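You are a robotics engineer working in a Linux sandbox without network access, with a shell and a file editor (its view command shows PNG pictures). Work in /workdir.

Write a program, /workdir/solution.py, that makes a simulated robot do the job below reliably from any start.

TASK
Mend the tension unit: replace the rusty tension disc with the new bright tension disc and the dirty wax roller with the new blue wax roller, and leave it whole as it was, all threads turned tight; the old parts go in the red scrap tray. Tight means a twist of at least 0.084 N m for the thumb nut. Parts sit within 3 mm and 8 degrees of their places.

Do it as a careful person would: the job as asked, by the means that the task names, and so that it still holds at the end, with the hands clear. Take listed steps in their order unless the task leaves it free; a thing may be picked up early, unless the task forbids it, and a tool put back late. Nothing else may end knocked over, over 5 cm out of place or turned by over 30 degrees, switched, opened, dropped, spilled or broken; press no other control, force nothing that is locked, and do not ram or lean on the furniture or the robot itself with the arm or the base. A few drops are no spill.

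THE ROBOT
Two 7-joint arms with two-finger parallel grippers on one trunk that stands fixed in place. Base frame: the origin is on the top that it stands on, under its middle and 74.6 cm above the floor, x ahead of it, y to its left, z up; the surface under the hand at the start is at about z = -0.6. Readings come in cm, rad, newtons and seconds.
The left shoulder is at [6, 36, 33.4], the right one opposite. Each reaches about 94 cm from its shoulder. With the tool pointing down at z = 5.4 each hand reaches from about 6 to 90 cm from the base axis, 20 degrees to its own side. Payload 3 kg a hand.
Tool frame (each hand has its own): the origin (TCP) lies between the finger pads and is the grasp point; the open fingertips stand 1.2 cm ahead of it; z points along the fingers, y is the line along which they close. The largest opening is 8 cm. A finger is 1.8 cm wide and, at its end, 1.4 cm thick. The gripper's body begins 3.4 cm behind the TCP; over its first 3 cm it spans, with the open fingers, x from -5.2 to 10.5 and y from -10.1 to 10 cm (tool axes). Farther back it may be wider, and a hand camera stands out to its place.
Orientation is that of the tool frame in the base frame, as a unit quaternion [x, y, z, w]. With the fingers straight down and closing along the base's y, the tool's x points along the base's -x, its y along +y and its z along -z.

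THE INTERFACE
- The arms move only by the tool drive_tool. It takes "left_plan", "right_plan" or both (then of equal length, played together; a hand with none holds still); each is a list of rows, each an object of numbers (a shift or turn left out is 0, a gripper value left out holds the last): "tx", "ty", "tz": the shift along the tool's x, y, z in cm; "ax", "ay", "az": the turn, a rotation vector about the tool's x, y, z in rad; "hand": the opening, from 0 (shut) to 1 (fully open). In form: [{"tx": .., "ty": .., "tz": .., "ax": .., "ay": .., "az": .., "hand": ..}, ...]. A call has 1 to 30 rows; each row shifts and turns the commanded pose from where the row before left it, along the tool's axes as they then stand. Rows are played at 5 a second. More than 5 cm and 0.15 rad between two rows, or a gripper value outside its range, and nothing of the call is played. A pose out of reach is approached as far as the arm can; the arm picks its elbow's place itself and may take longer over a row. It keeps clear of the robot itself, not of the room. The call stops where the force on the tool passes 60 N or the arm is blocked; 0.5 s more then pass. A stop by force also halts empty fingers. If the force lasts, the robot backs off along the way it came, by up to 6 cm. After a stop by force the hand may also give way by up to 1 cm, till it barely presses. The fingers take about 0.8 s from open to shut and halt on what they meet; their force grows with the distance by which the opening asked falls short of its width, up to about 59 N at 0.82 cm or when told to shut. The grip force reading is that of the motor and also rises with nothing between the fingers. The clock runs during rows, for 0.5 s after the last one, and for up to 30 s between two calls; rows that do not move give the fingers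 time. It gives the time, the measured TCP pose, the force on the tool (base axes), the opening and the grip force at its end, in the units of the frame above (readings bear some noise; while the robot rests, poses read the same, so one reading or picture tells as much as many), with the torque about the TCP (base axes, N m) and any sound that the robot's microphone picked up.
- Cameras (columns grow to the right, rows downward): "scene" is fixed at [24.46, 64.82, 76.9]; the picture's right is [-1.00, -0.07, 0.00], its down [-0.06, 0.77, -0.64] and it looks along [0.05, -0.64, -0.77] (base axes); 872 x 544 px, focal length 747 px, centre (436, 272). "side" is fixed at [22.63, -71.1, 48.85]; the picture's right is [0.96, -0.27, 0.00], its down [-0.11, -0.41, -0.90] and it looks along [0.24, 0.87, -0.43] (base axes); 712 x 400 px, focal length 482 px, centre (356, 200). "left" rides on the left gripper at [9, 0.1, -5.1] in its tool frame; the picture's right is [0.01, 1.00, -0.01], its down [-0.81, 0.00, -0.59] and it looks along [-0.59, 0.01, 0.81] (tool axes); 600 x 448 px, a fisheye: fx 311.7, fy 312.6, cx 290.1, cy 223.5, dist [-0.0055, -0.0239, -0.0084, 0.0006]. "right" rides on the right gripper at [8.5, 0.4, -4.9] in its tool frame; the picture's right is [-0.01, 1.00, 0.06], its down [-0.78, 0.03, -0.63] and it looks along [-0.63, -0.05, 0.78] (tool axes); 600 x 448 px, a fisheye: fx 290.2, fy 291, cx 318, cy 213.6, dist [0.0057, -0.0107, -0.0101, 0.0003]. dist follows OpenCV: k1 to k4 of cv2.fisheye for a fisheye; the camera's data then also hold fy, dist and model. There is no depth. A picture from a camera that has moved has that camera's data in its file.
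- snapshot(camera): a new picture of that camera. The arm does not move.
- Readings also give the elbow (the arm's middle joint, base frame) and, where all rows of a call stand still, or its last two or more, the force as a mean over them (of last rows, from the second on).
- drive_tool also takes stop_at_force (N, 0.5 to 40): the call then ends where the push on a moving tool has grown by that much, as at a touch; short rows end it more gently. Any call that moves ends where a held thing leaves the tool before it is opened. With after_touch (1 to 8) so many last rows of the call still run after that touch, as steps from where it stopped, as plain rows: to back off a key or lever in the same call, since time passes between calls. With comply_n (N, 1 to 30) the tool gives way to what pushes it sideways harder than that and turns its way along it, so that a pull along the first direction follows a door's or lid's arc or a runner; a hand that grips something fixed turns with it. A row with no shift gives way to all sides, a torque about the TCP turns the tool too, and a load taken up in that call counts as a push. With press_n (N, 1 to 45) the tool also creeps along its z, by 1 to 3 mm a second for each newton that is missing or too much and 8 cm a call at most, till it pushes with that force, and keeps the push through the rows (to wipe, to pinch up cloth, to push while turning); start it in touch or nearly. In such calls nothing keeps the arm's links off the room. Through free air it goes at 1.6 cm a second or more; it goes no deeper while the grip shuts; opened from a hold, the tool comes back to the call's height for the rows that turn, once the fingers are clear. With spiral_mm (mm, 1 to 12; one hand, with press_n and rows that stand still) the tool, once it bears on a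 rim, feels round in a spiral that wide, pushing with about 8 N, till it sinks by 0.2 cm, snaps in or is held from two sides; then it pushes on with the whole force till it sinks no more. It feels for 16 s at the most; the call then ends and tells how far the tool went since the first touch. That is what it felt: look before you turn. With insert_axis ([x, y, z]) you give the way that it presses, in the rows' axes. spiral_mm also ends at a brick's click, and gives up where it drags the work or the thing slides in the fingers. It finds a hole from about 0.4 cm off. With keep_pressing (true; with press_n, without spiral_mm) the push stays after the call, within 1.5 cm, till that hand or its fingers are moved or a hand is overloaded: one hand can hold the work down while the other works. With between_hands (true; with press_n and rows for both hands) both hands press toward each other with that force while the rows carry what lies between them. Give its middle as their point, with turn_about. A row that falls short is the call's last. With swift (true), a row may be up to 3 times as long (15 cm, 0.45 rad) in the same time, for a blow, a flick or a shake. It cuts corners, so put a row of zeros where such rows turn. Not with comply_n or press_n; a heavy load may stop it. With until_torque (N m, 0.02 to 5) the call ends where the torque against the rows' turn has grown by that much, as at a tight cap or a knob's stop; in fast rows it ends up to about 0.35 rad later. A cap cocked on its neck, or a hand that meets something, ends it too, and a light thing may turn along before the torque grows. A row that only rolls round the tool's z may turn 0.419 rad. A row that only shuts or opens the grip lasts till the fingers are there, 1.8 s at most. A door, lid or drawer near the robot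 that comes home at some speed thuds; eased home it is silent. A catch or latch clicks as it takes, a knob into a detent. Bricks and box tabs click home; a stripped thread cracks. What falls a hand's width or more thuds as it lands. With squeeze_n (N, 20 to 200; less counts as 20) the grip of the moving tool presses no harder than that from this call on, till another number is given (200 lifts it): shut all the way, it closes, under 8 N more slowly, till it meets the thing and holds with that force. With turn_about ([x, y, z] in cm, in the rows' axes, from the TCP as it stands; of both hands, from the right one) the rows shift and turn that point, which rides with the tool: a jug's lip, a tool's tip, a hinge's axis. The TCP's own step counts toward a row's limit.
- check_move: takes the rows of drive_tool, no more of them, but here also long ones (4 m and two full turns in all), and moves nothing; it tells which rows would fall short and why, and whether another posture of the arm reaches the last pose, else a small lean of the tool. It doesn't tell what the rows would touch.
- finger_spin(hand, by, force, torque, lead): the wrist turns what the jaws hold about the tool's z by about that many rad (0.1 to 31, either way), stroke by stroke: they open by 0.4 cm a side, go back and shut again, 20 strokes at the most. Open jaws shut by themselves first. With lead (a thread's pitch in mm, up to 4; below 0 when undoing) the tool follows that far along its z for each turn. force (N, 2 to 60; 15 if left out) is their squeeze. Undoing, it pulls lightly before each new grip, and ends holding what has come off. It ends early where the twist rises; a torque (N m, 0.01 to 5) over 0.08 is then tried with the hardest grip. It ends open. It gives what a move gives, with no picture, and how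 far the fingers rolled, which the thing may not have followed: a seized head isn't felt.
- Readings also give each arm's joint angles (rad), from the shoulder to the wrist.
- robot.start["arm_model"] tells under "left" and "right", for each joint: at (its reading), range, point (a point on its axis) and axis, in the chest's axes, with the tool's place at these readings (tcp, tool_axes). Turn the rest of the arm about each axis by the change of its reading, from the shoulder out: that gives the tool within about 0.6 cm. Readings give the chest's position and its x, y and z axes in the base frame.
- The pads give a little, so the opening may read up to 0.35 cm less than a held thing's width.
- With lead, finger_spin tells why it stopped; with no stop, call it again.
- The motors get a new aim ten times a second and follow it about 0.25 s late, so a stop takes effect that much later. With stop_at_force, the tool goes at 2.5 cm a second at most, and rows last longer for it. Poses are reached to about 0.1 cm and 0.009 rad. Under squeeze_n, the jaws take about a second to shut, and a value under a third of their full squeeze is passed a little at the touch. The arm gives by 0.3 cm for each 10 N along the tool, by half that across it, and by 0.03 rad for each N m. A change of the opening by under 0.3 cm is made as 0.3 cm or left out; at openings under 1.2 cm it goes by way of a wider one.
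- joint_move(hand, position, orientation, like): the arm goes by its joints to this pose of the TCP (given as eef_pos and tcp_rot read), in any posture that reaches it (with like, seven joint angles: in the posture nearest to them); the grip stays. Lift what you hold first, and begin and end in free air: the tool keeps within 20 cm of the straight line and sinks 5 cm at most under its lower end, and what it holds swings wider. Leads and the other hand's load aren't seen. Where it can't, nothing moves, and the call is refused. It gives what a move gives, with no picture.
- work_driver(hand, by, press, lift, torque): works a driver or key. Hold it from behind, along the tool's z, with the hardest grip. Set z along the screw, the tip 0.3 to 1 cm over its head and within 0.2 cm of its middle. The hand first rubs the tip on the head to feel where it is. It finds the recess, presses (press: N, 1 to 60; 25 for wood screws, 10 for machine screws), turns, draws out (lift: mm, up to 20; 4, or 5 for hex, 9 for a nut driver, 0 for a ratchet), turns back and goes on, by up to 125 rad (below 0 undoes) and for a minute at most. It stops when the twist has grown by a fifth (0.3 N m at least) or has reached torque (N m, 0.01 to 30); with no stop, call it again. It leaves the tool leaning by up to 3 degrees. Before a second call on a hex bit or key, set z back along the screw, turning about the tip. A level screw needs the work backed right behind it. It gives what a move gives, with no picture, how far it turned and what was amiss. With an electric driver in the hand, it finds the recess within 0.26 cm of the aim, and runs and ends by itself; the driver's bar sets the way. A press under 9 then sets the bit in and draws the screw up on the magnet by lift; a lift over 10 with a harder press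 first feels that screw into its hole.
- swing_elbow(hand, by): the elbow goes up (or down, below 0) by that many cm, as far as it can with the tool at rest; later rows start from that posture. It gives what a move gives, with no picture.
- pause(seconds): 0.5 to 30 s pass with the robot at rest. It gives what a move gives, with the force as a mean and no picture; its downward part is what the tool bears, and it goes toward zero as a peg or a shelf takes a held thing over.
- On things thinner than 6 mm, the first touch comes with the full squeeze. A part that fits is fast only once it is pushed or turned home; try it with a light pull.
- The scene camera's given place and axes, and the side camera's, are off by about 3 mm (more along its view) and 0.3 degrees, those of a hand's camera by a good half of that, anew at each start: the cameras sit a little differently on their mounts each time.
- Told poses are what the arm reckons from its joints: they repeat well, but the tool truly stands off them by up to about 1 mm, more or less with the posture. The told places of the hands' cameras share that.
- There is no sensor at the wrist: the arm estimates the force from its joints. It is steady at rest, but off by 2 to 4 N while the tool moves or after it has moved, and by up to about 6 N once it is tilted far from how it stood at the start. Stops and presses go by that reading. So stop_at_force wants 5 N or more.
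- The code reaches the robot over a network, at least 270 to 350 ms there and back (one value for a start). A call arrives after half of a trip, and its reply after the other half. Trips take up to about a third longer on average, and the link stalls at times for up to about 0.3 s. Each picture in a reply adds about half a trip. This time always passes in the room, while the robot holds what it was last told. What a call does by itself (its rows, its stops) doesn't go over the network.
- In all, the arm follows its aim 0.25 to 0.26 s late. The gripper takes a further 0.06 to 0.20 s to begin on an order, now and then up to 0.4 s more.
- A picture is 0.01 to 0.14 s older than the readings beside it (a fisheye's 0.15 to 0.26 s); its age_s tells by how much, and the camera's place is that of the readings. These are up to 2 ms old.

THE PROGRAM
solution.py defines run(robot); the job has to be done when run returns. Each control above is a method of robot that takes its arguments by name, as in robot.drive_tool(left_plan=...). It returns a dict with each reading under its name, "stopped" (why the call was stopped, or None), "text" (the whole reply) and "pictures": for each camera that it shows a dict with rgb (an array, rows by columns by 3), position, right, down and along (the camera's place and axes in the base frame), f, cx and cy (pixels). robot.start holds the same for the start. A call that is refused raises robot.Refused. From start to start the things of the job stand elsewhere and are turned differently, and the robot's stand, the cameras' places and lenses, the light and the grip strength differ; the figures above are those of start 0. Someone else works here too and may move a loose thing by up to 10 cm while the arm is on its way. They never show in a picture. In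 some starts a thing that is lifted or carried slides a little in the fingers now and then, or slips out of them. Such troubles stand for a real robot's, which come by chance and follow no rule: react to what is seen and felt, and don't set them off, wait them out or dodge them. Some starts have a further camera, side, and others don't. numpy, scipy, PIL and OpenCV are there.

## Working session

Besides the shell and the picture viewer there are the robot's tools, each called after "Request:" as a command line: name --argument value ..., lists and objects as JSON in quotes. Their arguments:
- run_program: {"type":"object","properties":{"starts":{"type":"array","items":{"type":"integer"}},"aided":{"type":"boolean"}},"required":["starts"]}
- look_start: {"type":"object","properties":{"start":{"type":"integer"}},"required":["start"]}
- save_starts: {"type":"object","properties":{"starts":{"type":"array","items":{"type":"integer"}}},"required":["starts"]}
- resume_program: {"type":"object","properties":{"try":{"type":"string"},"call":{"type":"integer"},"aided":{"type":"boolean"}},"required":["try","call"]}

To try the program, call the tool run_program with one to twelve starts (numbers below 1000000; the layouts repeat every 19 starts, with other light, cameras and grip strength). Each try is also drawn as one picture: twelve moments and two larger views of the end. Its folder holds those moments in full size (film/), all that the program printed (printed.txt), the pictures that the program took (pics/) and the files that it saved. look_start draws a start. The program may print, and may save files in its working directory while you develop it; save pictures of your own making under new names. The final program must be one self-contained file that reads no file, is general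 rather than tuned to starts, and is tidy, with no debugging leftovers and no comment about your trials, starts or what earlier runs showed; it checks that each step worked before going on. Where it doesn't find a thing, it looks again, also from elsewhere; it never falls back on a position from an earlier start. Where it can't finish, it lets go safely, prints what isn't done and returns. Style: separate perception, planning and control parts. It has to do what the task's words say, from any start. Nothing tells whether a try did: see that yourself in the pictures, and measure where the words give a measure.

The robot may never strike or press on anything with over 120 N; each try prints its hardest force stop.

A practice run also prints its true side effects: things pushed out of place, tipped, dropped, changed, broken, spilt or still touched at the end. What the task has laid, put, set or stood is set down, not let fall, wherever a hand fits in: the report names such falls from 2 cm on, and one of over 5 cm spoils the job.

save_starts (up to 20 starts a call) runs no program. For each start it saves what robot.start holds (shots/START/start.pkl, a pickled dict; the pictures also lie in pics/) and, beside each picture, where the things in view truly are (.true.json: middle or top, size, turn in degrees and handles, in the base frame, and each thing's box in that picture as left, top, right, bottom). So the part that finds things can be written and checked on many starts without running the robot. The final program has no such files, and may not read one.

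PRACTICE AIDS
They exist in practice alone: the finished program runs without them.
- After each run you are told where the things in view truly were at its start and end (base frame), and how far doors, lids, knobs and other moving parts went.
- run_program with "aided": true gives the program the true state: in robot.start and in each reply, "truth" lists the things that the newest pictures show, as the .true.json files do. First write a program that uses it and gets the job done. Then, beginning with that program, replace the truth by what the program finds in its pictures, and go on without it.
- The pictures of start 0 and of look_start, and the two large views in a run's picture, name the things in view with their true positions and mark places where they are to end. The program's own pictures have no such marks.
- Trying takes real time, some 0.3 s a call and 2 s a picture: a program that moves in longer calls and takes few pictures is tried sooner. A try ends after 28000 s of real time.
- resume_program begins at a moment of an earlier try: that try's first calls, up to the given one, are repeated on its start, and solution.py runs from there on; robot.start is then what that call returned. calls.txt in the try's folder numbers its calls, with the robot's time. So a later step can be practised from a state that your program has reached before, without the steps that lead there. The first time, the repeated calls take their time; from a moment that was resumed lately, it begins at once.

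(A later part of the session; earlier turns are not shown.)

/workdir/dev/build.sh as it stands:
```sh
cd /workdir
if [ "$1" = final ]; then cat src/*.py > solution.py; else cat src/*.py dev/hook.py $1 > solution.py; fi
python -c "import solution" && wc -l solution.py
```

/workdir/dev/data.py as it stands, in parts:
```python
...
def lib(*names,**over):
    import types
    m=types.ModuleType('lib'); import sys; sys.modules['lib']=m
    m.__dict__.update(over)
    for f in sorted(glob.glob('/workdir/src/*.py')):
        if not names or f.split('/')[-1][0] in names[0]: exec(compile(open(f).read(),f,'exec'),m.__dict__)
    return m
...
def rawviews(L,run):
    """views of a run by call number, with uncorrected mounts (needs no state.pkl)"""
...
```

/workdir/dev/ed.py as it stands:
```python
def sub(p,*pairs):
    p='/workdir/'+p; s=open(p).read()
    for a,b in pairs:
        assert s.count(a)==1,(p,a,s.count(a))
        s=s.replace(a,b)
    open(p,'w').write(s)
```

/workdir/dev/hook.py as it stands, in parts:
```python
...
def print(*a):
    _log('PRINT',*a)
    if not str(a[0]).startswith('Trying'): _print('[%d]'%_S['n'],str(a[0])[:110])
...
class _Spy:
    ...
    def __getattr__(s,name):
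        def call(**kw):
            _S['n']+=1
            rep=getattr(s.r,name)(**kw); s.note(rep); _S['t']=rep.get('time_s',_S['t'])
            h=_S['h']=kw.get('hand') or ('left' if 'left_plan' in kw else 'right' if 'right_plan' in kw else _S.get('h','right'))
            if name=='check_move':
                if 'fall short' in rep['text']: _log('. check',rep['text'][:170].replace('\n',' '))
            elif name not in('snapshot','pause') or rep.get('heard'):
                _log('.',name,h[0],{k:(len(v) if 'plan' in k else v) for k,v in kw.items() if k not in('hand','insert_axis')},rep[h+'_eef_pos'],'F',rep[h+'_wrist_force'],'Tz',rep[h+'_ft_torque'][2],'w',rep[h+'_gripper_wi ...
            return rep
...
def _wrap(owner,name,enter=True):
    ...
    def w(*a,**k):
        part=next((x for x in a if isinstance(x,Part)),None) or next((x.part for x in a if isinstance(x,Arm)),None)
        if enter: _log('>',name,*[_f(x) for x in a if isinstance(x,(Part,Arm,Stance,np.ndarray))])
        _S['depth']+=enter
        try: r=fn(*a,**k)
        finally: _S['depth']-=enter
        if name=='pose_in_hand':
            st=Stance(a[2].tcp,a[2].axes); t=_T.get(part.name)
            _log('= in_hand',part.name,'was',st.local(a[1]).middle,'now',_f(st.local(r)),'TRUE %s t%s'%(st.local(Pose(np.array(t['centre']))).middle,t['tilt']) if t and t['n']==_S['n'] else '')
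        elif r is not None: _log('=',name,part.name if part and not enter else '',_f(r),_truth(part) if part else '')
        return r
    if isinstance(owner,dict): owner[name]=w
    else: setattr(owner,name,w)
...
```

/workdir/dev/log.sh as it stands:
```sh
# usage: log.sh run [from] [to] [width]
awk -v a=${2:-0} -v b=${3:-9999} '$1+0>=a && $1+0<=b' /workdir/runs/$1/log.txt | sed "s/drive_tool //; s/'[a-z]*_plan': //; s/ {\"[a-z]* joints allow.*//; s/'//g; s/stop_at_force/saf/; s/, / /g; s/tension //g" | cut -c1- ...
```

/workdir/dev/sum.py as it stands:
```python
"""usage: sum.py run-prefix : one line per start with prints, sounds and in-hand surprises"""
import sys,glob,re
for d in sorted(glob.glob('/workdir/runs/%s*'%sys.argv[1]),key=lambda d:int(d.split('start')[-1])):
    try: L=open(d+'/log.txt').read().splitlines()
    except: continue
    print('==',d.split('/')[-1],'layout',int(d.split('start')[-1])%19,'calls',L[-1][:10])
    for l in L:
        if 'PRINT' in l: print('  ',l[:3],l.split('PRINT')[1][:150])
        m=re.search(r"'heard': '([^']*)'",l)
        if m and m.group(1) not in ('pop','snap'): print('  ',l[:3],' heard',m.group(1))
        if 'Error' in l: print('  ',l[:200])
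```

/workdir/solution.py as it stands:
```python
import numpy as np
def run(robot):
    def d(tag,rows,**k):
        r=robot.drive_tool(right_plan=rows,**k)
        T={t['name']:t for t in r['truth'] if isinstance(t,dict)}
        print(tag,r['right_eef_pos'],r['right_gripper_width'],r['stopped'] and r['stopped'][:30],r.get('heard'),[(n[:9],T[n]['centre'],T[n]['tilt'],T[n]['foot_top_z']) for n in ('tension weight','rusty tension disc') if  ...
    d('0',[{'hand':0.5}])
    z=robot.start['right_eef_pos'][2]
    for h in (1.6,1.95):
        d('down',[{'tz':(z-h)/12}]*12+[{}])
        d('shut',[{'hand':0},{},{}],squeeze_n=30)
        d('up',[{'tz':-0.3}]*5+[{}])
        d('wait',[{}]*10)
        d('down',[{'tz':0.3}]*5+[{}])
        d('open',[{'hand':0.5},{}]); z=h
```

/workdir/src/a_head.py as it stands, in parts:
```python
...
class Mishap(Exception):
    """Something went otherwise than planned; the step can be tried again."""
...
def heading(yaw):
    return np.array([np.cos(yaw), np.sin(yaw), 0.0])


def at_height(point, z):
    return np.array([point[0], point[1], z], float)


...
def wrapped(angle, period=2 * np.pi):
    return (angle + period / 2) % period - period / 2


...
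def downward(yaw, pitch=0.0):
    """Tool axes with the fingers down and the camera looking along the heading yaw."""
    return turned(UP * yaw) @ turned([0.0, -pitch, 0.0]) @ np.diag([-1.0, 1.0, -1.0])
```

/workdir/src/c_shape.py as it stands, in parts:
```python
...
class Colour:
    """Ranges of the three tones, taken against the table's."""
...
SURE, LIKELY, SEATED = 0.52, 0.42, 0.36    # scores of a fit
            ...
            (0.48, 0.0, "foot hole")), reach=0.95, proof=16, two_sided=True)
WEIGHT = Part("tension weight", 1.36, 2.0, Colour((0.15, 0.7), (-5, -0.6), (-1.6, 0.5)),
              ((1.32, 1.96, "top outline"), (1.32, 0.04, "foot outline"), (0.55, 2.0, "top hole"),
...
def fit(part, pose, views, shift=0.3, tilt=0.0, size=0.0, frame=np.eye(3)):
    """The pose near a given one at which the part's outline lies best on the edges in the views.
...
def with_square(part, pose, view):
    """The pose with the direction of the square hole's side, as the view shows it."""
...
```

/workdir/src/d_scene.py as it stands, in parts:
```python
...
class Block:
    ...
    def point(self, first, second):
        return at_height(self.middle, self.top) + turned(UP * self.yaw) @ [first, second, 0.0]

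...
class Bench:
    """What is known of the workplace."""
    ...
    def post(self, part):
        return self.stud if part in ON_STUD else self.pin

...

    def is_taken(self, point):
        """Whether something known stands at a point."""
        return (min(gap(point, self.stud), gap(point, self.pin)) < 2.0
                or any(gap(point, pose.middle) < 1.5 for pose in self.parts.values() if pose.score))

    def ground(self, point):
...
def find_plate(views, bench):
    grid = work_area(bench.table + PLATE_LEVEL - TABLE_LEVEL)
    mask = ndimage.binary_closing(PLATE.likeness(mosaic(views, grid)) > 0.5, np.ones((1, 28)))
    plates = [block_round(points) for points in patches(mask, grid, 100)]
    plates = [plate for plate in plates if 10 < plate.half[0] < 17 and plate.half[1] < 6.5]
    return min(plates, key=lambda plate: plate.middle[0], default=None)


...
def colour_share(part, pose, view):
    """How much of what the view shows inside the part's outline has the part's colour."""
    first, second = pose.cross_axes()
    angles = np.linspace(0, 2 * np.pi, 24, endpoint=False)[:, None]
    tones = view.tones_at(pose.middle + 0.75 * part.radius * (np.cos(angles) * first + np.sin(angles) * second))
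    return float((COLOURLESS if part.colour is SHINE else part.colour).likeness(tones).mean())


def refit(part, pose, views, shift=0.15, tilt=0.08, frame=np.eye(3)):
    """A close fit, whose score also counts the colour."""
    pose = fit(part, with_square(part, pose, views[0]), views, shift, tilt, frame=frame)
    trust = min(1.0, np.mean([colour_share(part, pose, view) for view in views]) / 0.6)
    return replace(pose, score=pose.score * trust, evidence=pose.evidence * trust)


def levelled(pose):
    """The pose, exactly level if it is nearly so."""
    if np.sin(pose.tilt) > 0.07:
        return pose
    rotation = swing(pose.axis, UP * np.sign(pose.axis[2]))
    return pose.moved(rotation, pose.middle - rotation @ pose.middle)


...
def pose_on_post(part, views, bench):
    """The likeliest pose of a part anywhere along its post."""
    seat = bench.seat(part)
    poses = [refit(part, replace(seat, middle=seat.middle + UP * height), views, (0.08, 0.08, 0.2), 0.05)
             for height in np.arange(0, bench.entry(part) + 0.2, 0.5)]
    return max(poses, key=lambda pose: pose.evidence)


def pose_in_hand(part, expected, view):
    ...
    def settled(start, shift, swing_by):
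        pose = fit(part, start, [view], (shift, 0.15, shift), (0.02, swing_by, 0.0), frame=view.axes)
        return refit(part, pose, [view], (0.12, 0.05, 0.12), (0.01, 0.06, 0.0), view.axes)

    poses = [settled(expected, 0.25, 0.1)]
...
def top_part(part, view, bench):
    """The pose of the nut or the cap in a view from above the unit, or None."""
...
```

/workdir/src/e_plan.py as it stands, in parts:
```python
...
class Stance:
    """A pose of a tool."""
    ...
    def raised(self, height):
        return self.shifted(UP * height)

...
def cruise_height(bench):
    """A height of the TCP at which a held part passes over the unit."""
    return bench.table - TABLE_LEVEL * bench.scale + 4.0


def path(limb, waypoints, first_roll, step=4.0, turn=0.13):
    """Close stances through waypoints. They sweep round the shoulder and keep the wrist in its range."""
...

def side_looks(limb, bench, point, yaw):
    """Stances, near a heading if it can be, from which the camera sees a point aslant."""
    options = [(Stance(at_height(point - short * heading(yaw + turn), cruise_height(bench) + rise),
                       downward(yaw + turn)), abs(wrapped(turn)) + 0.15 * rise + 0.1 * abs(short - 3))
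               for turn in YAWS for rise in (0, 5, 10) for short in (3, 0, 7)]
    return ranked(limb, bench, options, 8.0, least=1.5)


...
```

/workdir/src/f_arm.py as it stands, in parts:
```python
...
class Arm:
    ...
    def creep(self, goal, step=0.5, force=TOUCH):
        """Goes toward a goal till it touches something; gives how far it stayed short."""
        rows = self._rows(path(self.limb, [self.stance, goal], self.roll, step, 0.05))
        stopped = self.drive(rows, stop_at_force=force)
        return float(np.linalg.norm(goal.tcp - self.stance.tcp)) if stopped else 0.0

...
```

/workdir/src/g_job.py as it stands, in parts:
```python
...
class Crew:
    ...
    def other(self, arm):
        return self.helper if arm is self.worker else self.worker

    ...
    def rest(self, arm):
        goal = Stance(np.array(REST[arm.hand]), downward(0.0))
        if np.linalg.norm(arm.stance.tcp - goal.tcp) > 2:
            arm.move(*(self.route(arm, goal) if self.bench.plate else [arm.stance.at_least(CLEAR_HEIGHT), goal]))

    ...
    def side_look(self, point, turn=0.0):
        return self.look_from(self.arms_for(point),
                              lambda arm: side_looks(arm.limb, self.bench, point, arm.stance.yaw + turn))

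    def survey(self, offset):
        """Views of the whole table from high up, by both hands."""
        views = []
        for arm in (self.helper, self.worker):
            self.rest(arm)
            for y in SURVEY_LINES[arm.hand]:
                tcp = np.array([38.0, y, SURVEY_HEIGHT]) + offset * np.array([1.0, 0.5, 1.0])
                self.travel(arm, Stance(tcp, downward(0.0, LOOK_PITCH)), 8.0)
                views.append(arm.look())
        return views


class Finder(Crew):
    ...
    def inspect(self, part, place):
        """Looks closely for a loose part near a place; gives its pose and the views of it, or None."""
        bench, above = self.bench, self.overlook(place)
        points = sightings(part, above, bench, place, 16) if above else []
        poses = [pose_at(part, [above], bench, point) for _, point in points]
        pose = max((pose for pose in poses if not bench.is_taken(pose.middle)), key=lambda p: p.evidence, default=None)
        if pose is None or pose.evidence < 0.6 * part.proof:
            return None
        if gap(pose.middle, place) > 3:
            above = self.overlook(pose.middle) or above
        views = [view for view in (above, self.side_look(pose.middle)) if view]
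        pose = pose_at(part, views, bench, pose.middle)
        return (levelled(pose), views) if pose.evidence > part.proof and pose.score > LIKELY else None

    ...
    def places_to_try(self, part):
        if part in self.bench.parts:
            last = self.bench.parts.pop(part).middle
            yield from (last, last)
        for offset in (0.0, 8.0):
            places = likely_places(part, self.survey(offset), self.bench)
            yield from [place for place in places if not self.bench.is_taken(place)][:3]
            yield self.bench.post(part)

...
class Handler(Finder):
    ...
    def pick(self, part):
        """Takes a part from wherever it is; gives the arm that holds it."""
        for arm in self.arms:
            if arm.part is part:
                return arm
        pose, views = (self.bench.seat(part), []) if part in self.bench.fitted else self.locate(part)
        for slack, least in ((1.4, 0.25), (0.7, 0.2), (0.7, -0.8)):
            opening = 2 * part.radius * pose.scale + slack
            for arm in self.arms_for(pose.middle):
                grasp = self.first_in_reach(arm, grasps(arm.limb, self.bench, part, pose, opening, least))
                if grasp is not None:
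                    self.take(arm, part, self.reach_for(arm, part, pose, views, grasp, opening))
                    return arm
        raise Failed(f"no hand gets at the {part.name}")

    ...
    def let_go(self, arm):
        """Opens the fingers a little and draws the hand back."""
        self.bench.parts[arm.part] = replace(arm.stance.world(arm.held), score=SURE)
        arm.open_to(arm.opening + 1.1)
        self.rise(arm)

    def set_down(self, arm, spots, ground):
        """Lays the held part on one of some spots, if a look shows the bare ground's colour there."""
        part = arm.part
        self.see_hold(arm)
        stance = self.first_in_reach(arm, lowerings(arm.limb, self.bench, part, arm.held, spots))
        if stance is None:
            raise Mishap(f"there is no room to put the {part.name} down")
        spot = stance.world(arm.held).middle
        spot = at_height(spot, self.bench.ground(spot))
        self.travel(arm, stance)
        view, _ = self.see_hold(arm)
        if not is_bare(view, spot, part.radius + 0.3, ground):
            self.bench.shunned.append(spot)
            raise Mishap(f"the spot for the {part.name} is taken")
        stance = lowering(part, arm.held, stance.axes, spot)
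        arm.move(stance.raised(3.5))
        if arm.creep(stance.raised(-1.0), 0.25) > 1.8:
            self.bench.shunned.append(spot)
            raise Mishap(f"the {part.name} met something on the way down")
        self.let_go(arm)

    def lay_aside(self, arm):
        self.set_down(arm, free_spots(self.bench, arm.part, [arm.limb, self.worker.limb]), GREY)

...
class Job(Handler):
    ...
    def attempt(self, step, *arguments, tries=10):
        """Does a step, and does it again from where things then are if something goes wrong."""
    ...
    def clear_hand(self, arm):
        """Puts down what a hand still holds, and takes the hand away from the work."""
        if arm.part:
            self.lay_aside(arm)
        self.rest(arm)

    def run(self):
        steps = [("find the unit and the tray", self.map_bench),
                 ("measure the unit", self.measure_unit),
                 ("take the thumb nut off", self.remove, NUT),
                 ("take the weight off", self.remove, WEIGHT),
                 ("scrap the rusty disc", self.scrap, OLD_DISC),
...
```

```bash
cd /workdir && python - <<'E'
import sys; sys.path.insert(0,'dev')
from ed import sub
sub('src/c_shape.py',("Colour((0.15, 0.7), (-5, -0.6), (-1.6, 0.5))","Colour((0.12, 0.52), (-5, -0.6), (-1.6, 0.5))"))
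sub('src/d_scene.py',
('''    def is_taken(self, point):
        """Whether something known stands at a point."""
        return (min(gap(point, self.stud), gap(point, self.pin)) < 2.0
                or any(gap(point, pose.middle) < 1.5 for pose in self.parts.values() if pose.score))
''','''    def parts_at(self, point):
        return [part for part, pose in self.parts.items() if pose.score and gap(point, pose.middle) < 1.5]

    def has_double(self, part, point):
        """Whether something known stands at a point that could be mistaken for a part."""
        return (min(gap(point, self.stud), gap(point, self.pin)) < 2.0
                or any(abs(other.radius - part.radius) < 0.4 for other in self.parts_at(point)))

    def cover(self, part):
        """The part that lies on a loose part, or None."""
        middle = self.parts[part].middle
        return next((other for other in self.parts_at(middle) if self.parts[other].middle[2] > middle[2] + 0.2), None)
'''),
('''def refit(part, pose, views, shift=0.15, tilt=0.08, frame=np.eye(3)):
    """A close fit, whose score also counts the colour."""
    pose = fit(part, with_square(part, pose, views[0]), views, shift, tilt, frame=frame)
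''','''def refit(part, pose, views, shift=0.15, tilt=0.08):
    """A close fit, whose score also counts the colour."""
    pose = fit(part, with_square(part, pose, views[0]), views, shift, tilt)
'''),
('''        return refit(part, pose, [view], (0.12, 0.05, 0.12), (0.01, 0.06, 0.0), view.axes)
''','''        return fit(part, with_square(part, pose, view), [view], (0.12, 0.05, 0.12), (0.01, 0.06, 0.0), frame=view.axes)
'''))
sub('src/g_job.py',
('''        pose = max((pose for pose in poses if not bench.is_taken(pose.middle)), key=lambda p: p.evidence, default=None)
''','''        poses = [pose for pose in poses if not bench.has_double(part, pose.middle)]
        pose = max(poses, key=lambda pose: pose.evidence, default=None)
'''),
("if not self.bench.is_taken(place)]","if not self.bench.has_double(part, place)]"),
('''        views = []
        for turn in (0.0, -1.0):
            views.append(self.side_look(self.bench.post(part), turn))
            pose = pose_on_post(part, views, self.bench)
            if pose.score > SURE:
                break
        return levelled(pose) if pose.score > SEATED else None
''','''        looks = [self.side_look(self.bench.post(part), turn) for turn in (0.0, 1.3)]
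        views = [view for view in looks if view]
        pose = pose_on_post(part, views, self.bench) if views else None
        return levelled(pose) if pose and pose.score > SEATED else None
'''),
("side_looks(arm.limb, self.bench, point, arm.stance.yaw + turn))","side_looks(arm.limb, self.bench, point, arm.stance.yaw, turn))"),
('''        for slack, least in ((1.4, 0.25)''','''        cover = self.bench.cover(part)
        if cover:
            self.lay_aside(self.pick(cover))
            raise Mishap(f"the {part.name} lay under the {cover.name}")
        for slack, least in ((1.4, 0.25)'''),
('''        if arm.creep(stance.raised(-1.0), 0.25) > 1.8:
            self.bench.shunned.append(spot)
            raise Mishap(f"the {part.name} met something on the way down")
''','''        if arm.creep(stance.raised(0.7), 0.25) > 0.3:
            self.bench.shunned.append(spot)
            raise Mishap(f"the {part.name} met something on the way down")
        arm.creep(stance.raised(-1.0), 0.12)
'''))
sub('src/e_plan.py',
('''def side_looks(limb, bench, point, yaw):
    """Stances, near a heading if it can be, from which the camera sees a point aslant."""
    options = [(Stance(at_height(point - short * heading(yaw + turn), cruise_height(bench) + rise),
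                       downward(yaw + turn)), abs(wrapped(turn)) + 0.15 * rise + 0.1 * abs(short - 3))
''','''def side_looks(limb, bench, point, yaw, apart):
    """Stances from which the camera sees a point aslant, if it can be at an angle apart from a heading."""
    options = [(Stance(at_height(point - short * heading(yaw + turn), cruise_height(bench) + rise), downward(yaw + turn)),
                2 * abs(abs(wrapped(turn)) - apart) + 0.15 * rise + 0.1 * abs(short - 3))
'''))
E
cat dev/t_unit.py | head -30
```

```text
import sys,time; sys.path.insert(0,'dev')
from data import *; import cv2
np.set_printoptions(precision=2,suppress=True,linewidth=200)
L=lib(); ims=[]; lab=[]
for s in range(0,19,2):
    V,T,top=calib(L,s,'right'); p=L.fit(L.CAP,L.Pose(np.array(T['retaining cap']['centre'])),[v for v in V if v.tag=='cap'],0.2,0,0.03); sc=L.gap(p.middle,top)/9.67
    u=L.unit(L.at_height(p.middle-top,0)); w=np.cross(L.UP,u); S=[v for v in V if v.tag=='survey']
    G=L.level_grid(top-[0,0,5.2*sc],22,0.1); m=L.largest_patch(L.PLATE.likeness(S[1].tones_at(G))>.5); P=(G[m]-top)/sc
    tb=np.array(T['scrap']['top']); G=L.level_grid(tb+[0,0,2.6],14,0.1); m=L.largest_patch(L.RED.likeness(S[0].tones_at(G))>.5); r=cv2.minAreaRect(G[m][:,:2].astype(np.float32))
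    z=lambda n:(np.array(T[n]['foot_top_z'])-top[2])/sc
    print(s,'%.3f'%sc,np.array([(P@u).min(),(P@u).max(),(P@w).min(),(P@w).max()]),'tray',np.array(r[0])-tb[:2],np.array(r[1]),T.get('red scrap tray',{}).get('size'),'floor %.2f'%((tb[2]-top[2])/sc),z('tension weight'),z('rusty tension disc'),z('retaining cap'),z('dirty wax roller'),z('blue wax roller')[0].round(2),T['leaflet']['size'])
    if s in (0,8):
        v=[v for v in V if v.tag=='cap'][1]
        A,Z=np.meshgrid(np.arange(-11,21,0.025),np.arange(1,-9,-0.025)); im=L.sampled(v.rgb,v.project(top+sc*(A[...,None]*u+Z[...,None]*L.UP))).astype(np.uint8)
        im[::40,::4]=255; im[::4,::40]=255; im[:,440]=255;im[40]=255; ims.append(im)
mont(ims,1,'v/t.png')
```

```bash
cd /workdir && python - <<'E'
import sys; sys.path.insert(0,'dev')
from ed import sub
sub('src/g_job.py',
('''        if arm.part:
            self.lay_aside(arm)
        self.rest(arm)
''','''        if arm.part:
            try:
                self.lay_aside(arm)
            except Mishap:
                if arm.part:
                    arm.creep(arm.stance.raised(self.bench.table - arm.stance.tcp[2]), 0.25)
                    self.let_go(arm)
        self.rest(arm)
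'''),
('''        for arm in self.arms:
            try:
                self.attempt(self.clear_hand, arm, tries=4)
            except Failed as failure:
                print(f"The {arm.hand} hand is not clear, as {failure}.")
''','''        finally:
            for arm in self.arms:
                try:
                    self.attempt(self.clear_hand, arm, tries=3)
                except Failed as failure:
                    print(f"The {arm.hand} hand is not clear, as {failure}.")
'''))
sub('dev/hook.py',("'truth','pictures','stopped','time'","'truth','pictures','stop','time'"))
E
cat > dev/t_top.py <<'E'
import sys,re,glob; sys.path.insert(0,'dev')
from data import *
np.set_printoptions(precision=2,suppress=True,linewidth=200)
L=lib()
for d in sorted(sum([glob.glob('runs/%s*'%a) for a in sys.argv[1:]],[])):
    run=d.split('/')[-1]; V=rawviews(L,run); S=[V[n] for n in V.ns[:4]]
    b=L.Bench({'left':np.array([6,36,33.]),'right':np.array([6,-36,33.])}); b.plate=L.find_plate(S,b)
    P=[L.top_part(p,V[V.ns[4]],b) for p in (L.NUT,L.CAP)]
    print(run[9:],['%.2f/%.2f'%(p.score,L.colour_share(q,p,V[V.ns[4]])) if p else None for p,q in zip(P,(L.NUT,L.CAP))],'%.1f'%L.gap(P[0].middle,P[1].middle) if all(P) else '',end=' | ')
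E
python dev/t_top.py 013 014 016; sh dev/build.sh
```

```text
21 ['0.64/1.00', '0.80/1.00'] 10.1 | 22 ['0.57/1.00', '0.87/1.00'] 9.3 | 23 ['0.67/1.00', '0.78/1.00'] 10.0 | 24 ['0.63/1.00', '0.87/1.00'] 9.5 | 25 ['0.71/1.00', '0.82/1.00'] 9.5 | 26 ['0.66/1.00', '0.85/1.00'] 10.3 | 27 ['0.63/1.00', '0.78/1.00'] 9.9 | 28 ['0.58/1.00', '0.88/1.00'] 9.7 | 21 ['0.61/1.00', '0.84/1.00'] 10.1 | 22 ['0.56/0.97', '0.85/1.00'] 9.1 | 24 ['0.65/1.00', '0.89/1.00'] 9.5 | 25 ['0.68/1.00', '0.80/1.00'] 9.5 | 26 ['0.62/1.00', '0.83/1.00'] 10.3 | 27 ['0.62/1.00', '0.87/1.00'] 9.9 | 21 ['0.64/1.00', '0.82/1.00'] 10.1 | 22 ['0.59/1.00', '0.87/1.00'] 9.3 | 23 ['0.67/1.00', '0.81/1.00'] 10.0 | 24 ['0.64/1.00', '0.85/1.00'] 9.5 | 25 ['0.65/1.00', '0.81/1.00'] 9.5 | 27 ['0.61/1.00', '0.79/1.00'] 9.9 | 28 ['0.58/1.00', '0.87/1.00'] 9.8 | 29 ['0.71/1.00', '0.83/1.00'] 9.4 | 1714 solution.py
```

Request:
run_program --starts '[29,30,31,32,33,34,35,36,37,38]' --aided true

```text
start 29: the program ran to its end; ended at 1750 s after 692 calls; force stops 0; side effects: none; picture: runs/018_start29/film.png
truly, at the start (base frame, cm): bed disc middle [25.9, 17.3, 3.7], turned -85.0 degrees; bright tension disc middle [42.1, 49.7, -0.4], turned -161.0 degrees; tension weight middle [25.9, 17.3, 5.2], turned -85.0 degrees; blue wax roller middle [35.4, 39.4, -0.1], turned 175.0 degrees; thumb nut middle [25.9, 17.3, 7.2], turned -85.0 degrees; retaining cap middle [26.8, 7.9, 5.8], turned -85.0 degrees; rusty tension disc middle [25.9, 17.3, 4.5], turned -85.0 degrees; dirty wax roller middle [26.8, 7.9, 4.1], turned -85.0 degrees; scrap top [28.5, -15.7, -0.4], turned -86.0 degrees; leaflet middle [55.4, 14.3, 12.1], turned -80.0 degrees; red scrap tray middle [28.5, -15.7,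 0.6], turned -86.0 degrees
truly, at the end (base frame, cm): bed disc middle [26.0, 17.3, 3.7], turned -87.0 degrees; bright tension disc middle [25.9, 17.3, 4.5], turned 170.0 degrees; tension weight middle [25.9, 17.3, 5.2], turned -85.0 degrees; blue wax roller middle [26.7, 7.8, 4.1], turned -172.0 degrees; thumb nut middle [25.9, 17.3, 7.2], turned 120.0 degrees; retaining cap middle [26.8, 7.9, 5.8], turned 123.0 degrees; rusty tension disc middle [28.4, -12.9, 0.0], turned -147.0 degrees; dirty wax roller middle [28.8, -18.4, 0.3], turned -85.0 degrees; scrap top [28.6, -15.6, -0.4], turned -86.0 degrees
[691] The tension unit is mended.

start 30: the program ran to its end; ended at 906 s after 234 calls; force stops 0; side effects: none; picture: runs/018_start30/film.png
truly, at the start (base frame, cm): bed disc middle [31.1, 18.7, 4.2], turned -91.0 degrees; bright tension disc middle [21.3, 24.2, 0.2], turned 24.0 degrees; tension weight middle [31.1, 18.7, 5.8], turned -91.0 degrees; blue wax roller middle [31.7, 39.8, 1.6], turned -9.0 degrees; thumb nut middle [31.1, 18.7, 7.9], turned -91.0 degrees; retaining cap middle [30.9, 9.1, 6.5], turned -91.0 degrees; rusty tension disc middle [31.1, 18.7, 5.1], turned -91.0 degrees; dirty wax roller middle [30.9, 9.1, 4.7], turned -91.0 degrees; scrap top [31.0, -17.3, 0.1], turned -109.0 degrees; leaflet middle [57.3, 15.5, 13.8], turned -103.0 degrees
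truly, at the end (base frame, cm): bed disc middle [31.1, 18.7, 4.2], turned -92.0 degrees; bright tension disc middle [31.1, 18.6, 5.1], turned 69.0 degrees; tension weight middle [31.1, 18.6, 5.8], turned -111.0 degrees; blue wax roller middle [31.7, 39.8, 1.6], turned -9.0 degrees; thumb nut middle [31.1, 18.7, 7.9], turned 159.0 degrees; retaining cap middle [19.8, 8.9, 0.3], turned -106.0 degrees; rusty tension disc middle [31.9, -14.7, 0.5], turned -120.0 degrees; dirty wax roller middle [30.0, -20.0, 0.8], turned -122.0 degrees; scrap top [31.1, -17.3, 0.1], turned -109.0 degrees
[233] Stopped, as no hand gets at the blue wax roller. Not done: fit the new roller; press the cap back on; check th

start 31: the program ran to its end; ended at 944 s after 317 calls; force stops 0; side effects: none; picture: runs/018_start31/film.png
truly, at the start (base frame, cm): bed disc middle [35.4, 5.3, 4.2], turned -91.0 degrees; bright tension disc middle [52.0, 15.1, 0.0], turned -156.0 degrees; tension weight middle [35.4, 5.3, 5.7], turned -91.0 degrees; blue wax roller middle [44.1, -2.6, 0.3], turned 154.0 degrees; thumb nut middle [35.4, 5.3, 7.8], turned -91.0 degrees; retaining cap middle [35.2, -4.5, 6.4], turned -91.0 degrees; rusty tension disc middle [35.4, 5.3, 5.0], turned -91.0 degrees; dirty wax roller middle [35.2, -4.5, 4.6], turned -91.0 degrees; scrap top [37.5, -29.5, -0.1], turned -78.0 degrees; leaflet middle [68.7, 0.5, 13.6], turned -89.0 degrees; red scrap tray middle [37.5, -29.5, 1.0], turned -78.0 degrees
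truly, at the end (base frame, cm): bed disc middle [35.4, 5.3, 4.2], turned -91.0 degrees; bright tension disc middle [35.4, 5.3, 5.0], turned -126.0 degrees; tension weight middle [35.3, 5.3, 5.7], turned -91.0 degrees; blue wax roller middle [35.2, -4.5, 4.6], turned 91.0 degrees; thumb nut middle [35.4, 5.3, 7.8], turned -127.0 degrees; retaining cap middle [35.2, -4.5, 6.4], turned -91.0 degrees; rusty tension disc middle [37.0, -26.9, 0.4], turned -91.0 degrees; dirty wax roller middle [38.1, -32.2, 0.7], turned 179.0 degrees; scrap top [37.6, -29.5, -0.1], turned -78.0 degrees; red scrap tray middle [37.6, -29.5, 1.0], turned -78.0 degrees
[316] The tension unit is mended.

start 32: the program ran to its end; ended at 963 s after 354 calls; force stops 0; side effects: none; picture: runs/018_start32/film.png
truly, at the start (base frame, cm): bed disc middle [39.4, 19.4, 4.2], turned -95.0 degrees; bright tension disc middle [31.5, 6.3, 0.1], turned 133.0 degrees; tension weight middle [39.4, 19.4, 5.8], turned -95.0 degrees; blue wax roller middle [44.6, 38.1, 1.6], turned -143.0 degrees; thumb nut middle [39.4, 19.4, 7.9], turned -95.0 degrees; retaining cap middle [38.5, 9.7, 6.5], turned -95.0 degrees; rusty tension disc middle [39.4, 19.4, 5.1], turned -95.0 degrees; dirty wax roller middle [38.5, 9.7, 4.7], turned -95.0 degrees; scrap top [37.5, -15.5, 0.0], turned -101.0 degrees; leaflet middle [63.3, 3.2, 14.0], turned -95.0 degrees
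truly, at the end (base frame, cm): bed disc middle [39.4, 19.3, 4.2], turned -95.0 degrees; bright tension disc middle [39.4, 19.4, 5.1], turned -153.0 degrees; tension weight middle [39.4, 19.3, 5.8], turned -76.0 degrees; blue wax roller middle [38.6, 9.7, 4.7], turned 175.0 degrees; thumb nut middle [39.4, 19.4, 7.9], turned 136.0 degrees; retaining cap middle [38.5, 9.7, 6.5], turned -95.0 degrees; rusty tension disc middle [38.3, -13.0, 0.5], turned -125.0 degrees; dirty wax roller middle [37.0, -18.3, 0.8], turned -125.0 degrees; scrap top [37.5, -15.5, 0.0], turned -101.0 degrees
[353] The tension unit is mended.

start 33: the program ran to its end; ended at 1190 s after 407 calls; force stops 1, the hardest at 60 N; side effects: none; picture: runs/018_start33/film.png
truly, at the start (base frame, cm): bed disc middle [32.5, 19.6, 4.3], turned -86.0 degrees; bright tension disc middle [27.0, 58.9, 0.3], turned 36.0 degrees; tension weight middle [32.5, 19.6, 5.8], turned -86.0 degrees; blue wax roller middle [40.0, 35.8, 0.6], turned 52.0 degrees; thumb nut middle [32.5, 19.6, 7.9], turned -86.0 degrees; retaining cap middle [33.1, 10.3, 6.5], turned -86.0 degrees; rusty tension disc middle [32.5, 19.6, 5.1], turned -86.0 degrees; dirty wax roller middle [33.1, 10.3, 4.8], turned -86.0 degrees; scrap top [36.7, -16.4, 0.3], turned -88.0 degrees; red scrap tray middle [36.7, -16.4, 1.3], turned -88.0 degrees; leaflet middle [60.3, 25.0, 13.2], turned -73.0 degrees
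truly, at the end (base frame, cm): bed disc middle [32.5, 19.7, 4.3], turned -90.0 degrees; bright tension disc middle [32.5, 19.7, 5.1], turned -69.0 degrees; tension weight middle [32.5, 19.7, 5.8], turned -85.0 degrees; blue wax roller middle [33.2, 10.2, 4.8], turned 94.0 degrees; thumb nut middle [32.5, 19.6, 7.9], turned 99.0 degrees; retaining cap middle [33.1, 10.3, 6.5], turned -86.0 degrees; rusty tension disc middle [36.6, -13.7, 0.7], turned -77.0 degrees; dirty wax roller middle [36.7, -19.3, 1.0], turned -86.0 degrees; scrap top [36.7, -16.4, 0.3], turned -88.0 degrees
[406] The tension unit is mended.

start 34: the program ran to its end; ended at 916 s after 310 calls; force stops 0; side effects: none; picture: runs/018_start34/film.png
truly, at the start (base frame, cm): bed disc middle [28.0, 17.2, 4.5], turned -86.0 degrees; bright tension disc middle [37.4, 22.3, 0.3], turned -129.0 degrees; tension weight middle [28.0, 17.2, 6.1], turned -86.0 degrees; blue wax roller middle [25.7, 41.3, 1.8], turned -142.0 degrees; thumb nut middle [28.0, 17.2, 8.2], turned -86.0 degrees; retaining cap middle [28.6, 7.4, 6.8], turned -86.0 degrees; rusty tension disc middle [28.0, 17.2, 5.3], turned -86.0 degrees; dirty wax roller middle [28.6, 7.4, 4.9], turned -86.0 degrees; scrap top [33.2, -16.0, 0.2], turned -95.0 degrees; leaflet middle [57.9, 13.1, 13.6], turned -81.0 degrees; red scrap tray middle [33.2, -16.0, 1.3], turned -95.0 degrees
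truly, at the end (base frame, cm): bed disc middle [28.0, 17.2, 4.5], turned -83.0 degrees; bright tension disc middle [28.0, 17.2, 5.3], turned 151.0 degrees; tension weight middle [28.0, 17.2, 6.1], turned -90.0 degrees; blue wax roller middle [25.7, 41.3, 1.8], turned -142.0 degrees; thumb nut middle [28.0, 17.2, 8.2], turned -157.0 degrees; retaining cap middle [18.6, -2.6, 0.5], turned -71.0 degrees; rusty tension disc middle [33.4, -13.3, 0.7], turned -113.0 degrees; dirty wax roller middle [33.0, -18.9, 1.0], turned -101.0 degrees; scrap top [33.2, -16.0, 0.2], turned -95.0 degrees; leaflet middle [57.9, 13.1, 13.6], turned -81.0 degrees
[307] Stopped, as the left hand did not get where it was sent (None). Not done: fit the new roller; press the cap ba
[310] The left hand is not clear, as the left hand did not get where it was sent (None).

start 35: the program ran to its end; ended at 906 s after 330 calls; force stops 0; side effects: none; picture: runs/018_start35/film.png
truly, at the start (base frame, cm): bed disc middle [36.9, 10.9, 4.5], turned -86.0 degrees; bright tension disc middle [40.5, 37.3, 1.6], turned -12.0 degrees; tension weight middle [36.9, 10.9, 6.0], turned -86.0 degrees; blue wax roller middle [27.3, 14.9, 0.7], turned -157.0 degrees; thumb nut middle [36.9, 10.9, 8.1], turned -86.0 degrees; retaining cap middle [37.5, 1.2, 6.7], turned -86.0 degrees; rusty tension disc middle [36.9, 10.9, 5.3], turned -86.0 degrees; dirty wax roller middle [37.5, 1.2, 4.9], turned -86.0 degrees; scrap top [39.0, -22.9, 0.3], turned -91.0 degrees; leaflet middle [59.2, 11.3, 12.9], turned -90.0 degrees; red scrap tray middle [39.0, -22.9, 1.4], turned -91.0 degrees
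truly, at the end (base frame, cm): bed disc middle [36.9, 10.9, 4.5], turned -87.0 degrees; bright tension disc middle [36.9, 10.8, 5.3], turned -57.0 degrees; tension weight middle [36.9, 10.9, 6.0], turned -86.0 degrees; blue wax roller middle [37.6, 1.2, 4.9], turned -87.0 degrees; thumb nut middle [36.9, 10.9, 8.1], turned 73.0 degrees; retaining cap middle [37.5, 1.2, 6.7], turned -88.0 degrees; rusty tension disc middle [38.9, -20.2, 0.8], turned -87.0 degrees; dirty wax roller middle [38.9, -25.8, 1.1], turned -86.0 degrees; scrap top [39.0, -22.9, 0.3], turned -91.0 degrees; red scrap tray middle [39.0, -22.9, 1.4], turned -91.0 degrees
[329] The tension unit is mended.

start 36: the program ran to its end; ended at 987 s after 350 calls; force stops 0; side effects: none; picture: runs/018_start36/film.png
truly, at the start (base frame, cm): bed disc middle [35.2, 15.2, 4.2], turned -94.0 degrees; bright tension disc middle [44.8, 2.7, 0.1], turned -168.0 degrees; tension weight middle [35.2, 15.2, 5.8], turned -94.0 degrees; blue wax roller middle [29.4, 22.0, 0.4], turned -47.0 degrees; thumb nut middle [35.2, 15.2, 7.9], turned -94.0 degrees; retaining cap middle [34.4, 5.5, 6.5], turned -94.0 degrees; rusty tension disc middle [35.2, 15.2, 5.1], turned -94.0 degrees; dirty wax roller middle [34.4, 5.5, 4.7], turned -94.0 degrees; scrap top [35.0, -19.7, 0.0], turned -87.0 degrees; leaflet middle [67.1, 6.1, 12.8], turned -97.0 degrees; red scrap tray middle [35.0, -19.7, 1.0], turned -87.0 degrees
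truly, at the end (base frame, cm): bed disc middle [35.2, 15.2, 4.2], turned -104.0 degrees; bright tension disc middle [35.2, 15.2, 5.1], turned 98.0 degrees; tension weight middle [35.1, 15.2, 5.8], turned -105.0 degrees; blue wax roller middle [34.4, 5.5, 4.7], turned 88.0 degrees; thumb nut middle [35.2, 15.2, 7.9], turned -174.0 degrees; retaining cap middle [34.4, 5.5, 6.5], turned -96.0 degrees; rusty tension disc middle [34.9, -17.0, 0.5], turned -99.0 degrees; dirty wax roller middle [35.1, -22.5, 0.8], turned -94.0 degrees; scrap top [35.0, -19.7, 0.0], turned -87.0 degrees; red scrap tray middle [35.0, -19.7, 1.0], turned -87.0 degrees
[349] The tension unit is mended.

start 37: the program ran to its end; ended at 1002 s after 355 calls; force stops 0; side effects: none; picture: runs/018_start37/film.png
truly, at the start (base frame, cm): bed disc middle [33.2, 16.5, 4.2], turned -88.0 degrees; bright tension disc middle [36.4, 37.1, 1.3], turned 143.0 degrees; tension weight middle [33.2, 16.5, 5.7], turned -88.0 degrees; blue wax roller middle [34.5, 43.1, 1.6], turned 156.0 degrees; thumb nut middle [33.2, 16.5, 7.8], turned -88.0 degrees; retaining cap middle [33.5, 6.9, 6.4], turned -88.0 degrees; rusty tension disc middle [33.2, 16.5, 5.0], turned -88.0 degrees; dirty wax roller middle [33.5, 6.9, 4.6], turned -88.0 degrees; scrap top [38.3, -15.6, 0.1], turned -98.0 degrees; leaflet middle [59.4, 18.0, 12.6], turned -73.0 degrees; red scrap tray middle [38.3, -15.6, 1.2], turned -98.0 degrees
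truly, at the end (base frame, cm): bed disc middle [33.1, 16.5, 4.2], turned -88.0 degrees; bright tension disc middle [33.1, 16.5, 5.0], turned 77.0 degrees; tension weight middle [33.2, 16.6, 5.7], turned -88.0 degrees; blue wax roller middle [33.4, 6.9, 4.6], turned 91.0 degrees; thumb nut middle [33.2, 16.5, 7.8], turned 141.0 degrees; retaining cap middle [33.5, 6.9, 6.4], turned -88.0 degrees; rusty tension disc middle [38.7, -12.8, 0.5], turned -113.0 degrees; dirty wax roller middle [37.8, -18.5, 0.8], turned -118.0 degrees; scrap top [38.3, -15.6, 0.1], turned -98.0 degrees
[354] The tension unit is mended.

start 38: the program ran to its end; ended at 975 s after 323 calls; force stops 0; side effects: none; picture: runs/018_start38/film.png
truly, at the start (base frame, cm): bed disc middle [25.2, 17.2, 4.0], turned -84.0 degrees; bright tension disc middle [30.7, 27.4, -0.1], turned 121.0 degrees; tension weight middle [25.2, 17.2, 5.5], turned -84.0 degrees; blue wax roller middle [19.0, 12.2, 0.2], turned -160.0 degrees; thumb nut middle [25.2, 17.2, 7.6], turned -84.0 degrees; retaining cap middle [26.2, 7.6, 6.2], turned -84.0 degrees; rusty tension disc middle [25.2, 17.2, 4.8], turned -84.0 degrees; dirty wax roller middle [26.2, 7.6, 4.4], turned -84.0 degrees; scrap top [30.8, -14.3, -0.2], turned -67.0 degrees; leaflet middle [57.1, 2.9, 12.0], turned -78.0 degrees; red scrap tray middle [30.8, -14.3, 0.8], turned -67.0 degrees
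truly, at the end (base frame, cm): bed disc middle [25.3, 17.2, 4.0], turned -85.0 degrees; bright tension disc middle [25.3, 17.2, 4.8], turned 151.0 degrees; tension weight middle [25.2, 17.2, 5.5], turned -86.0 degrees; blue wax roller middle [26.2, 7.6, 4.4], turned -86.0 degrees; thumb nut middle [25.2, 17.2, 7.6], turned 177.0 degrees; retaining cap middle [26.2, 7.6, 6.2], turned -69.0 degrees; rusty tension disc middle [29.7, -11.8, 0.3], turned -85.0 degrees; dirty wax roller middle [31.4, -16.9, 0.5], turned -69.0 degrees; scrap top [30.8, -14.3, -0.2], turned -67.0 degrees
[322] The tension unit is mended.
```

```bash
cd /workdir && python - <<'E'
open('dev/sum.py','w').write('''"""usage: sum.py run-prefix : per start the prints and sounds"""
import sys,glob,re
for d in sorted(glob.glob('/workdir/runs/%s*'%sys.argv[1]),key=lambda d:int(d.split('start')[-1])):
    try: L=open(d+'/log.txt').read().splitlines()
    except: continue
    M={}
    for l in L:
        t=None
        if 'PRINT' in l: t=l.split('PRINT')[1][:90].replace('Trying again: the','').replace('tension ','').strip()
        m=re.search(r"'heard': '([^']*)'",l)
        if m and m.group(1) not in ('pop','snap'): t='heard '+m.group(1)
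        if 'passed its limit' in l: t='FORCE STOP'
        if 'Error' in l: t=l[:200]
        if t: M.setdefault(t,[]).append(l.split()[0])
    print('==',d.split('/')[-1],'L%d'%(int(d.split('start')[-1])%19),' | '.join(','.join(v)+' '+k for k,v in M.items()))
''')
E
python dev/sum.py 018; sh dev/log.sh 018_start30 210 234 260 | cut -c1-230 | head -40
```

```text
== 018_start29 L10 77 fingers did not close on the rusty disc. | 103,152 weight is no longer where it was. | 132,182 rusty disc lay under the weight. | 184 right hand did not get where it was sent (None). | 366,422,479 thumb nut did not go on its post as it was held. | 631 retaining cap is no longer where it was. | 691 The unit is mended.
== 018_start30 L11 233 Stopped, as no hand gets at the blue wax roller. Not done: fit the new roller; press the
== 018_start31 L12 161 thumb nut is no longer where it was. | 316 The unit is mended.
== 018_start32 L13 77 fingers did not close on the rusty disc. | 353 The unit is mended.
== 018_start33 L14 274 FORCE STOP | 406 The unit is mended.
== 018_start34 L15 254 left hand did not get where it was sent (stopped in row 4 (left hand): | 299,300,301,302,303,304,305,306,307,308,309,310 left hand did not get where it was sent (None). | 307 Stopped, as the left hand did not get where it was sent (None). Not done: fit the new rol | 310 The left hand is not clear, as the left hand did not get where it was sent (None).
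== 018_start35 L16 329 The unit is mended.
== 018_start36 L17 284 right hand did not get where it was sent (None). | 349 The unit is mended.
== 018_start37 L18 354 The unit is mended.
== 018_start38 L0 101 bright disc is no longer where it was. | 322 The unit is mended.
210   850   . r {10 saf: 6.0} [30.99 9.0 5.45] F [-2.4 1.0 1.5] Tz -0.06 w 5.59 q7 0.152  
210   850  = reach_for  P([30.95  9.    4.71] ax[0. 0. 1.] q0.00 e0) TRUE [30.9 9.1 4.7] t0 y-91.0 @210
210   850  > take right dirty wax roller
211   852   . r {3 squeeze_n: 30} [30.97 8.98 5.41] F [-1.7 1.1 0.7] Tz -0.01 w 4.09 q7 0.145  
212   856   . r {12} [30.93 8.94 9.63] F [-1.0 1.6 0.8] Tz -0.08 w 4.09 q7 0.112  
213   857   . r {3} [30.97 8.95 12.46] F [0.3 0.5 0.4] Tz 0.05 w 4.09 q7 0.087  
213   857  > see_tray
215   861   . r {14} [32.88 -14.73 20.55] F [0.8 1.4 -0.4] Tz -0.08 w 4.09 q7 -0.084  
217   861  = in_hand dirty wax roller was [0.01 0.   0.74] now P([-0.07 -0.04  0.69] ax[-0.02  0.   -1.  ] q0.67 e50) TRUE [-0.08 -0.05  0.74] t26
219   868  . r {9} [30.04 -20.13 12.48] F [0.2 2.5 0.6] Tz -0.03 w 4.09 q7 -0.78  
220   868  = in_hand dirty wax roller was [-0.07 -0.04  0.69] now P([-0.1  -0.02  0.71] ax[-0.02  0.   -1.  ] q0.65 e48) TRUE [-0.09  0.05  0.68] t1
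221   870  . r {4} [29.98 -20.08 5.09] F [1.8 2.0 1.1] Tz -0.01 w 4.09 q7 -0.962  
222   874  . r {12 saf: 6.0} [29.99 -20.17 2.34] F [-0.8 0.7 1.2] Tz -0.01 w 4.09 q7 -1.026  
223   876  . r {15 saf: 6.0} [29.97 -20.13 1.62] F [-1.0 -0.1 2.1] Tz 0.0 w 4.09 q7 -1.04 row 9: touch 
225   879  . r {2} [29.97 -20.13 1.62] F [-1.1 -0.5 1.4] Tz -0.12 w 5.2 q7 -1.04  
226   881  . r {7} [29.85 -20.13 12.43] F [0.1 0.3 -0.6] Tz -0.21 w 5.2 q7 -0.766  
226   881 > install blue wax roller
226   881  > thread_on blue wax roller
226   881   > inspect blue wax roller [31.58 40.42  1.37]
227   885    . r {12} [35.95 -45.09 36.02] F [-0.8 2.5 -1.2] Tz -0.08 w 5.2 q7 -0.799  
229   888    . l {10} [35.57 40.87 12.52] F [-0.3 1.8 1.0] Tz 0.22 w 8.0 q7 0.052  
230   888    = pose_at blue wax roller P([31.44 39.99  1.47] ax[-0.06  0.11  0.99] q0.72 e44) TRUE [31.7 39.8 1.6] t0 y-9.0 @230
230   888    = pose_at blue wax roller P([33.02 26.47  3.16] ax[-0.03 -0.82  0.58] q0.21 e10) TRUE [31.7 39.8 1.6] t0 y-9.0 @230
232   898    . l {19} [32.29 37.19 12.46] F [0.5 0.3 1.0] Tz 0.07 w 8.0 q7 0.951  
233   898    = pose_at blue wax roller P([31.28 39.92  0.92] ax[ 0.   -0.02  1.  ] q0.52 e29) TRUE [31.7 39.8 1.6] t0 y-9.0 @233
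233   898   = inspect  (P([31.28 39.92  0.92] ax[-0.  0.  1.] q0.52 e29),(V230,V233)) TRUE [31.7 39.8 1.6] t0 y-9.0 @233
233   898 PRINT Stopped as no hand gets at the blue wax roller. Not done: fit the new roller; press the cap back on; check that the rusty disc is in the tray; check that the dirty roller is in the tray.
233   898 > clear_hand right
233   898 > clear_hand left
234   906  . l {17} [35.85 57.94 36.02] F [-0.5 -0.6 -0.4] Tz -0.09 w 8.0 q7 -1.0  
```

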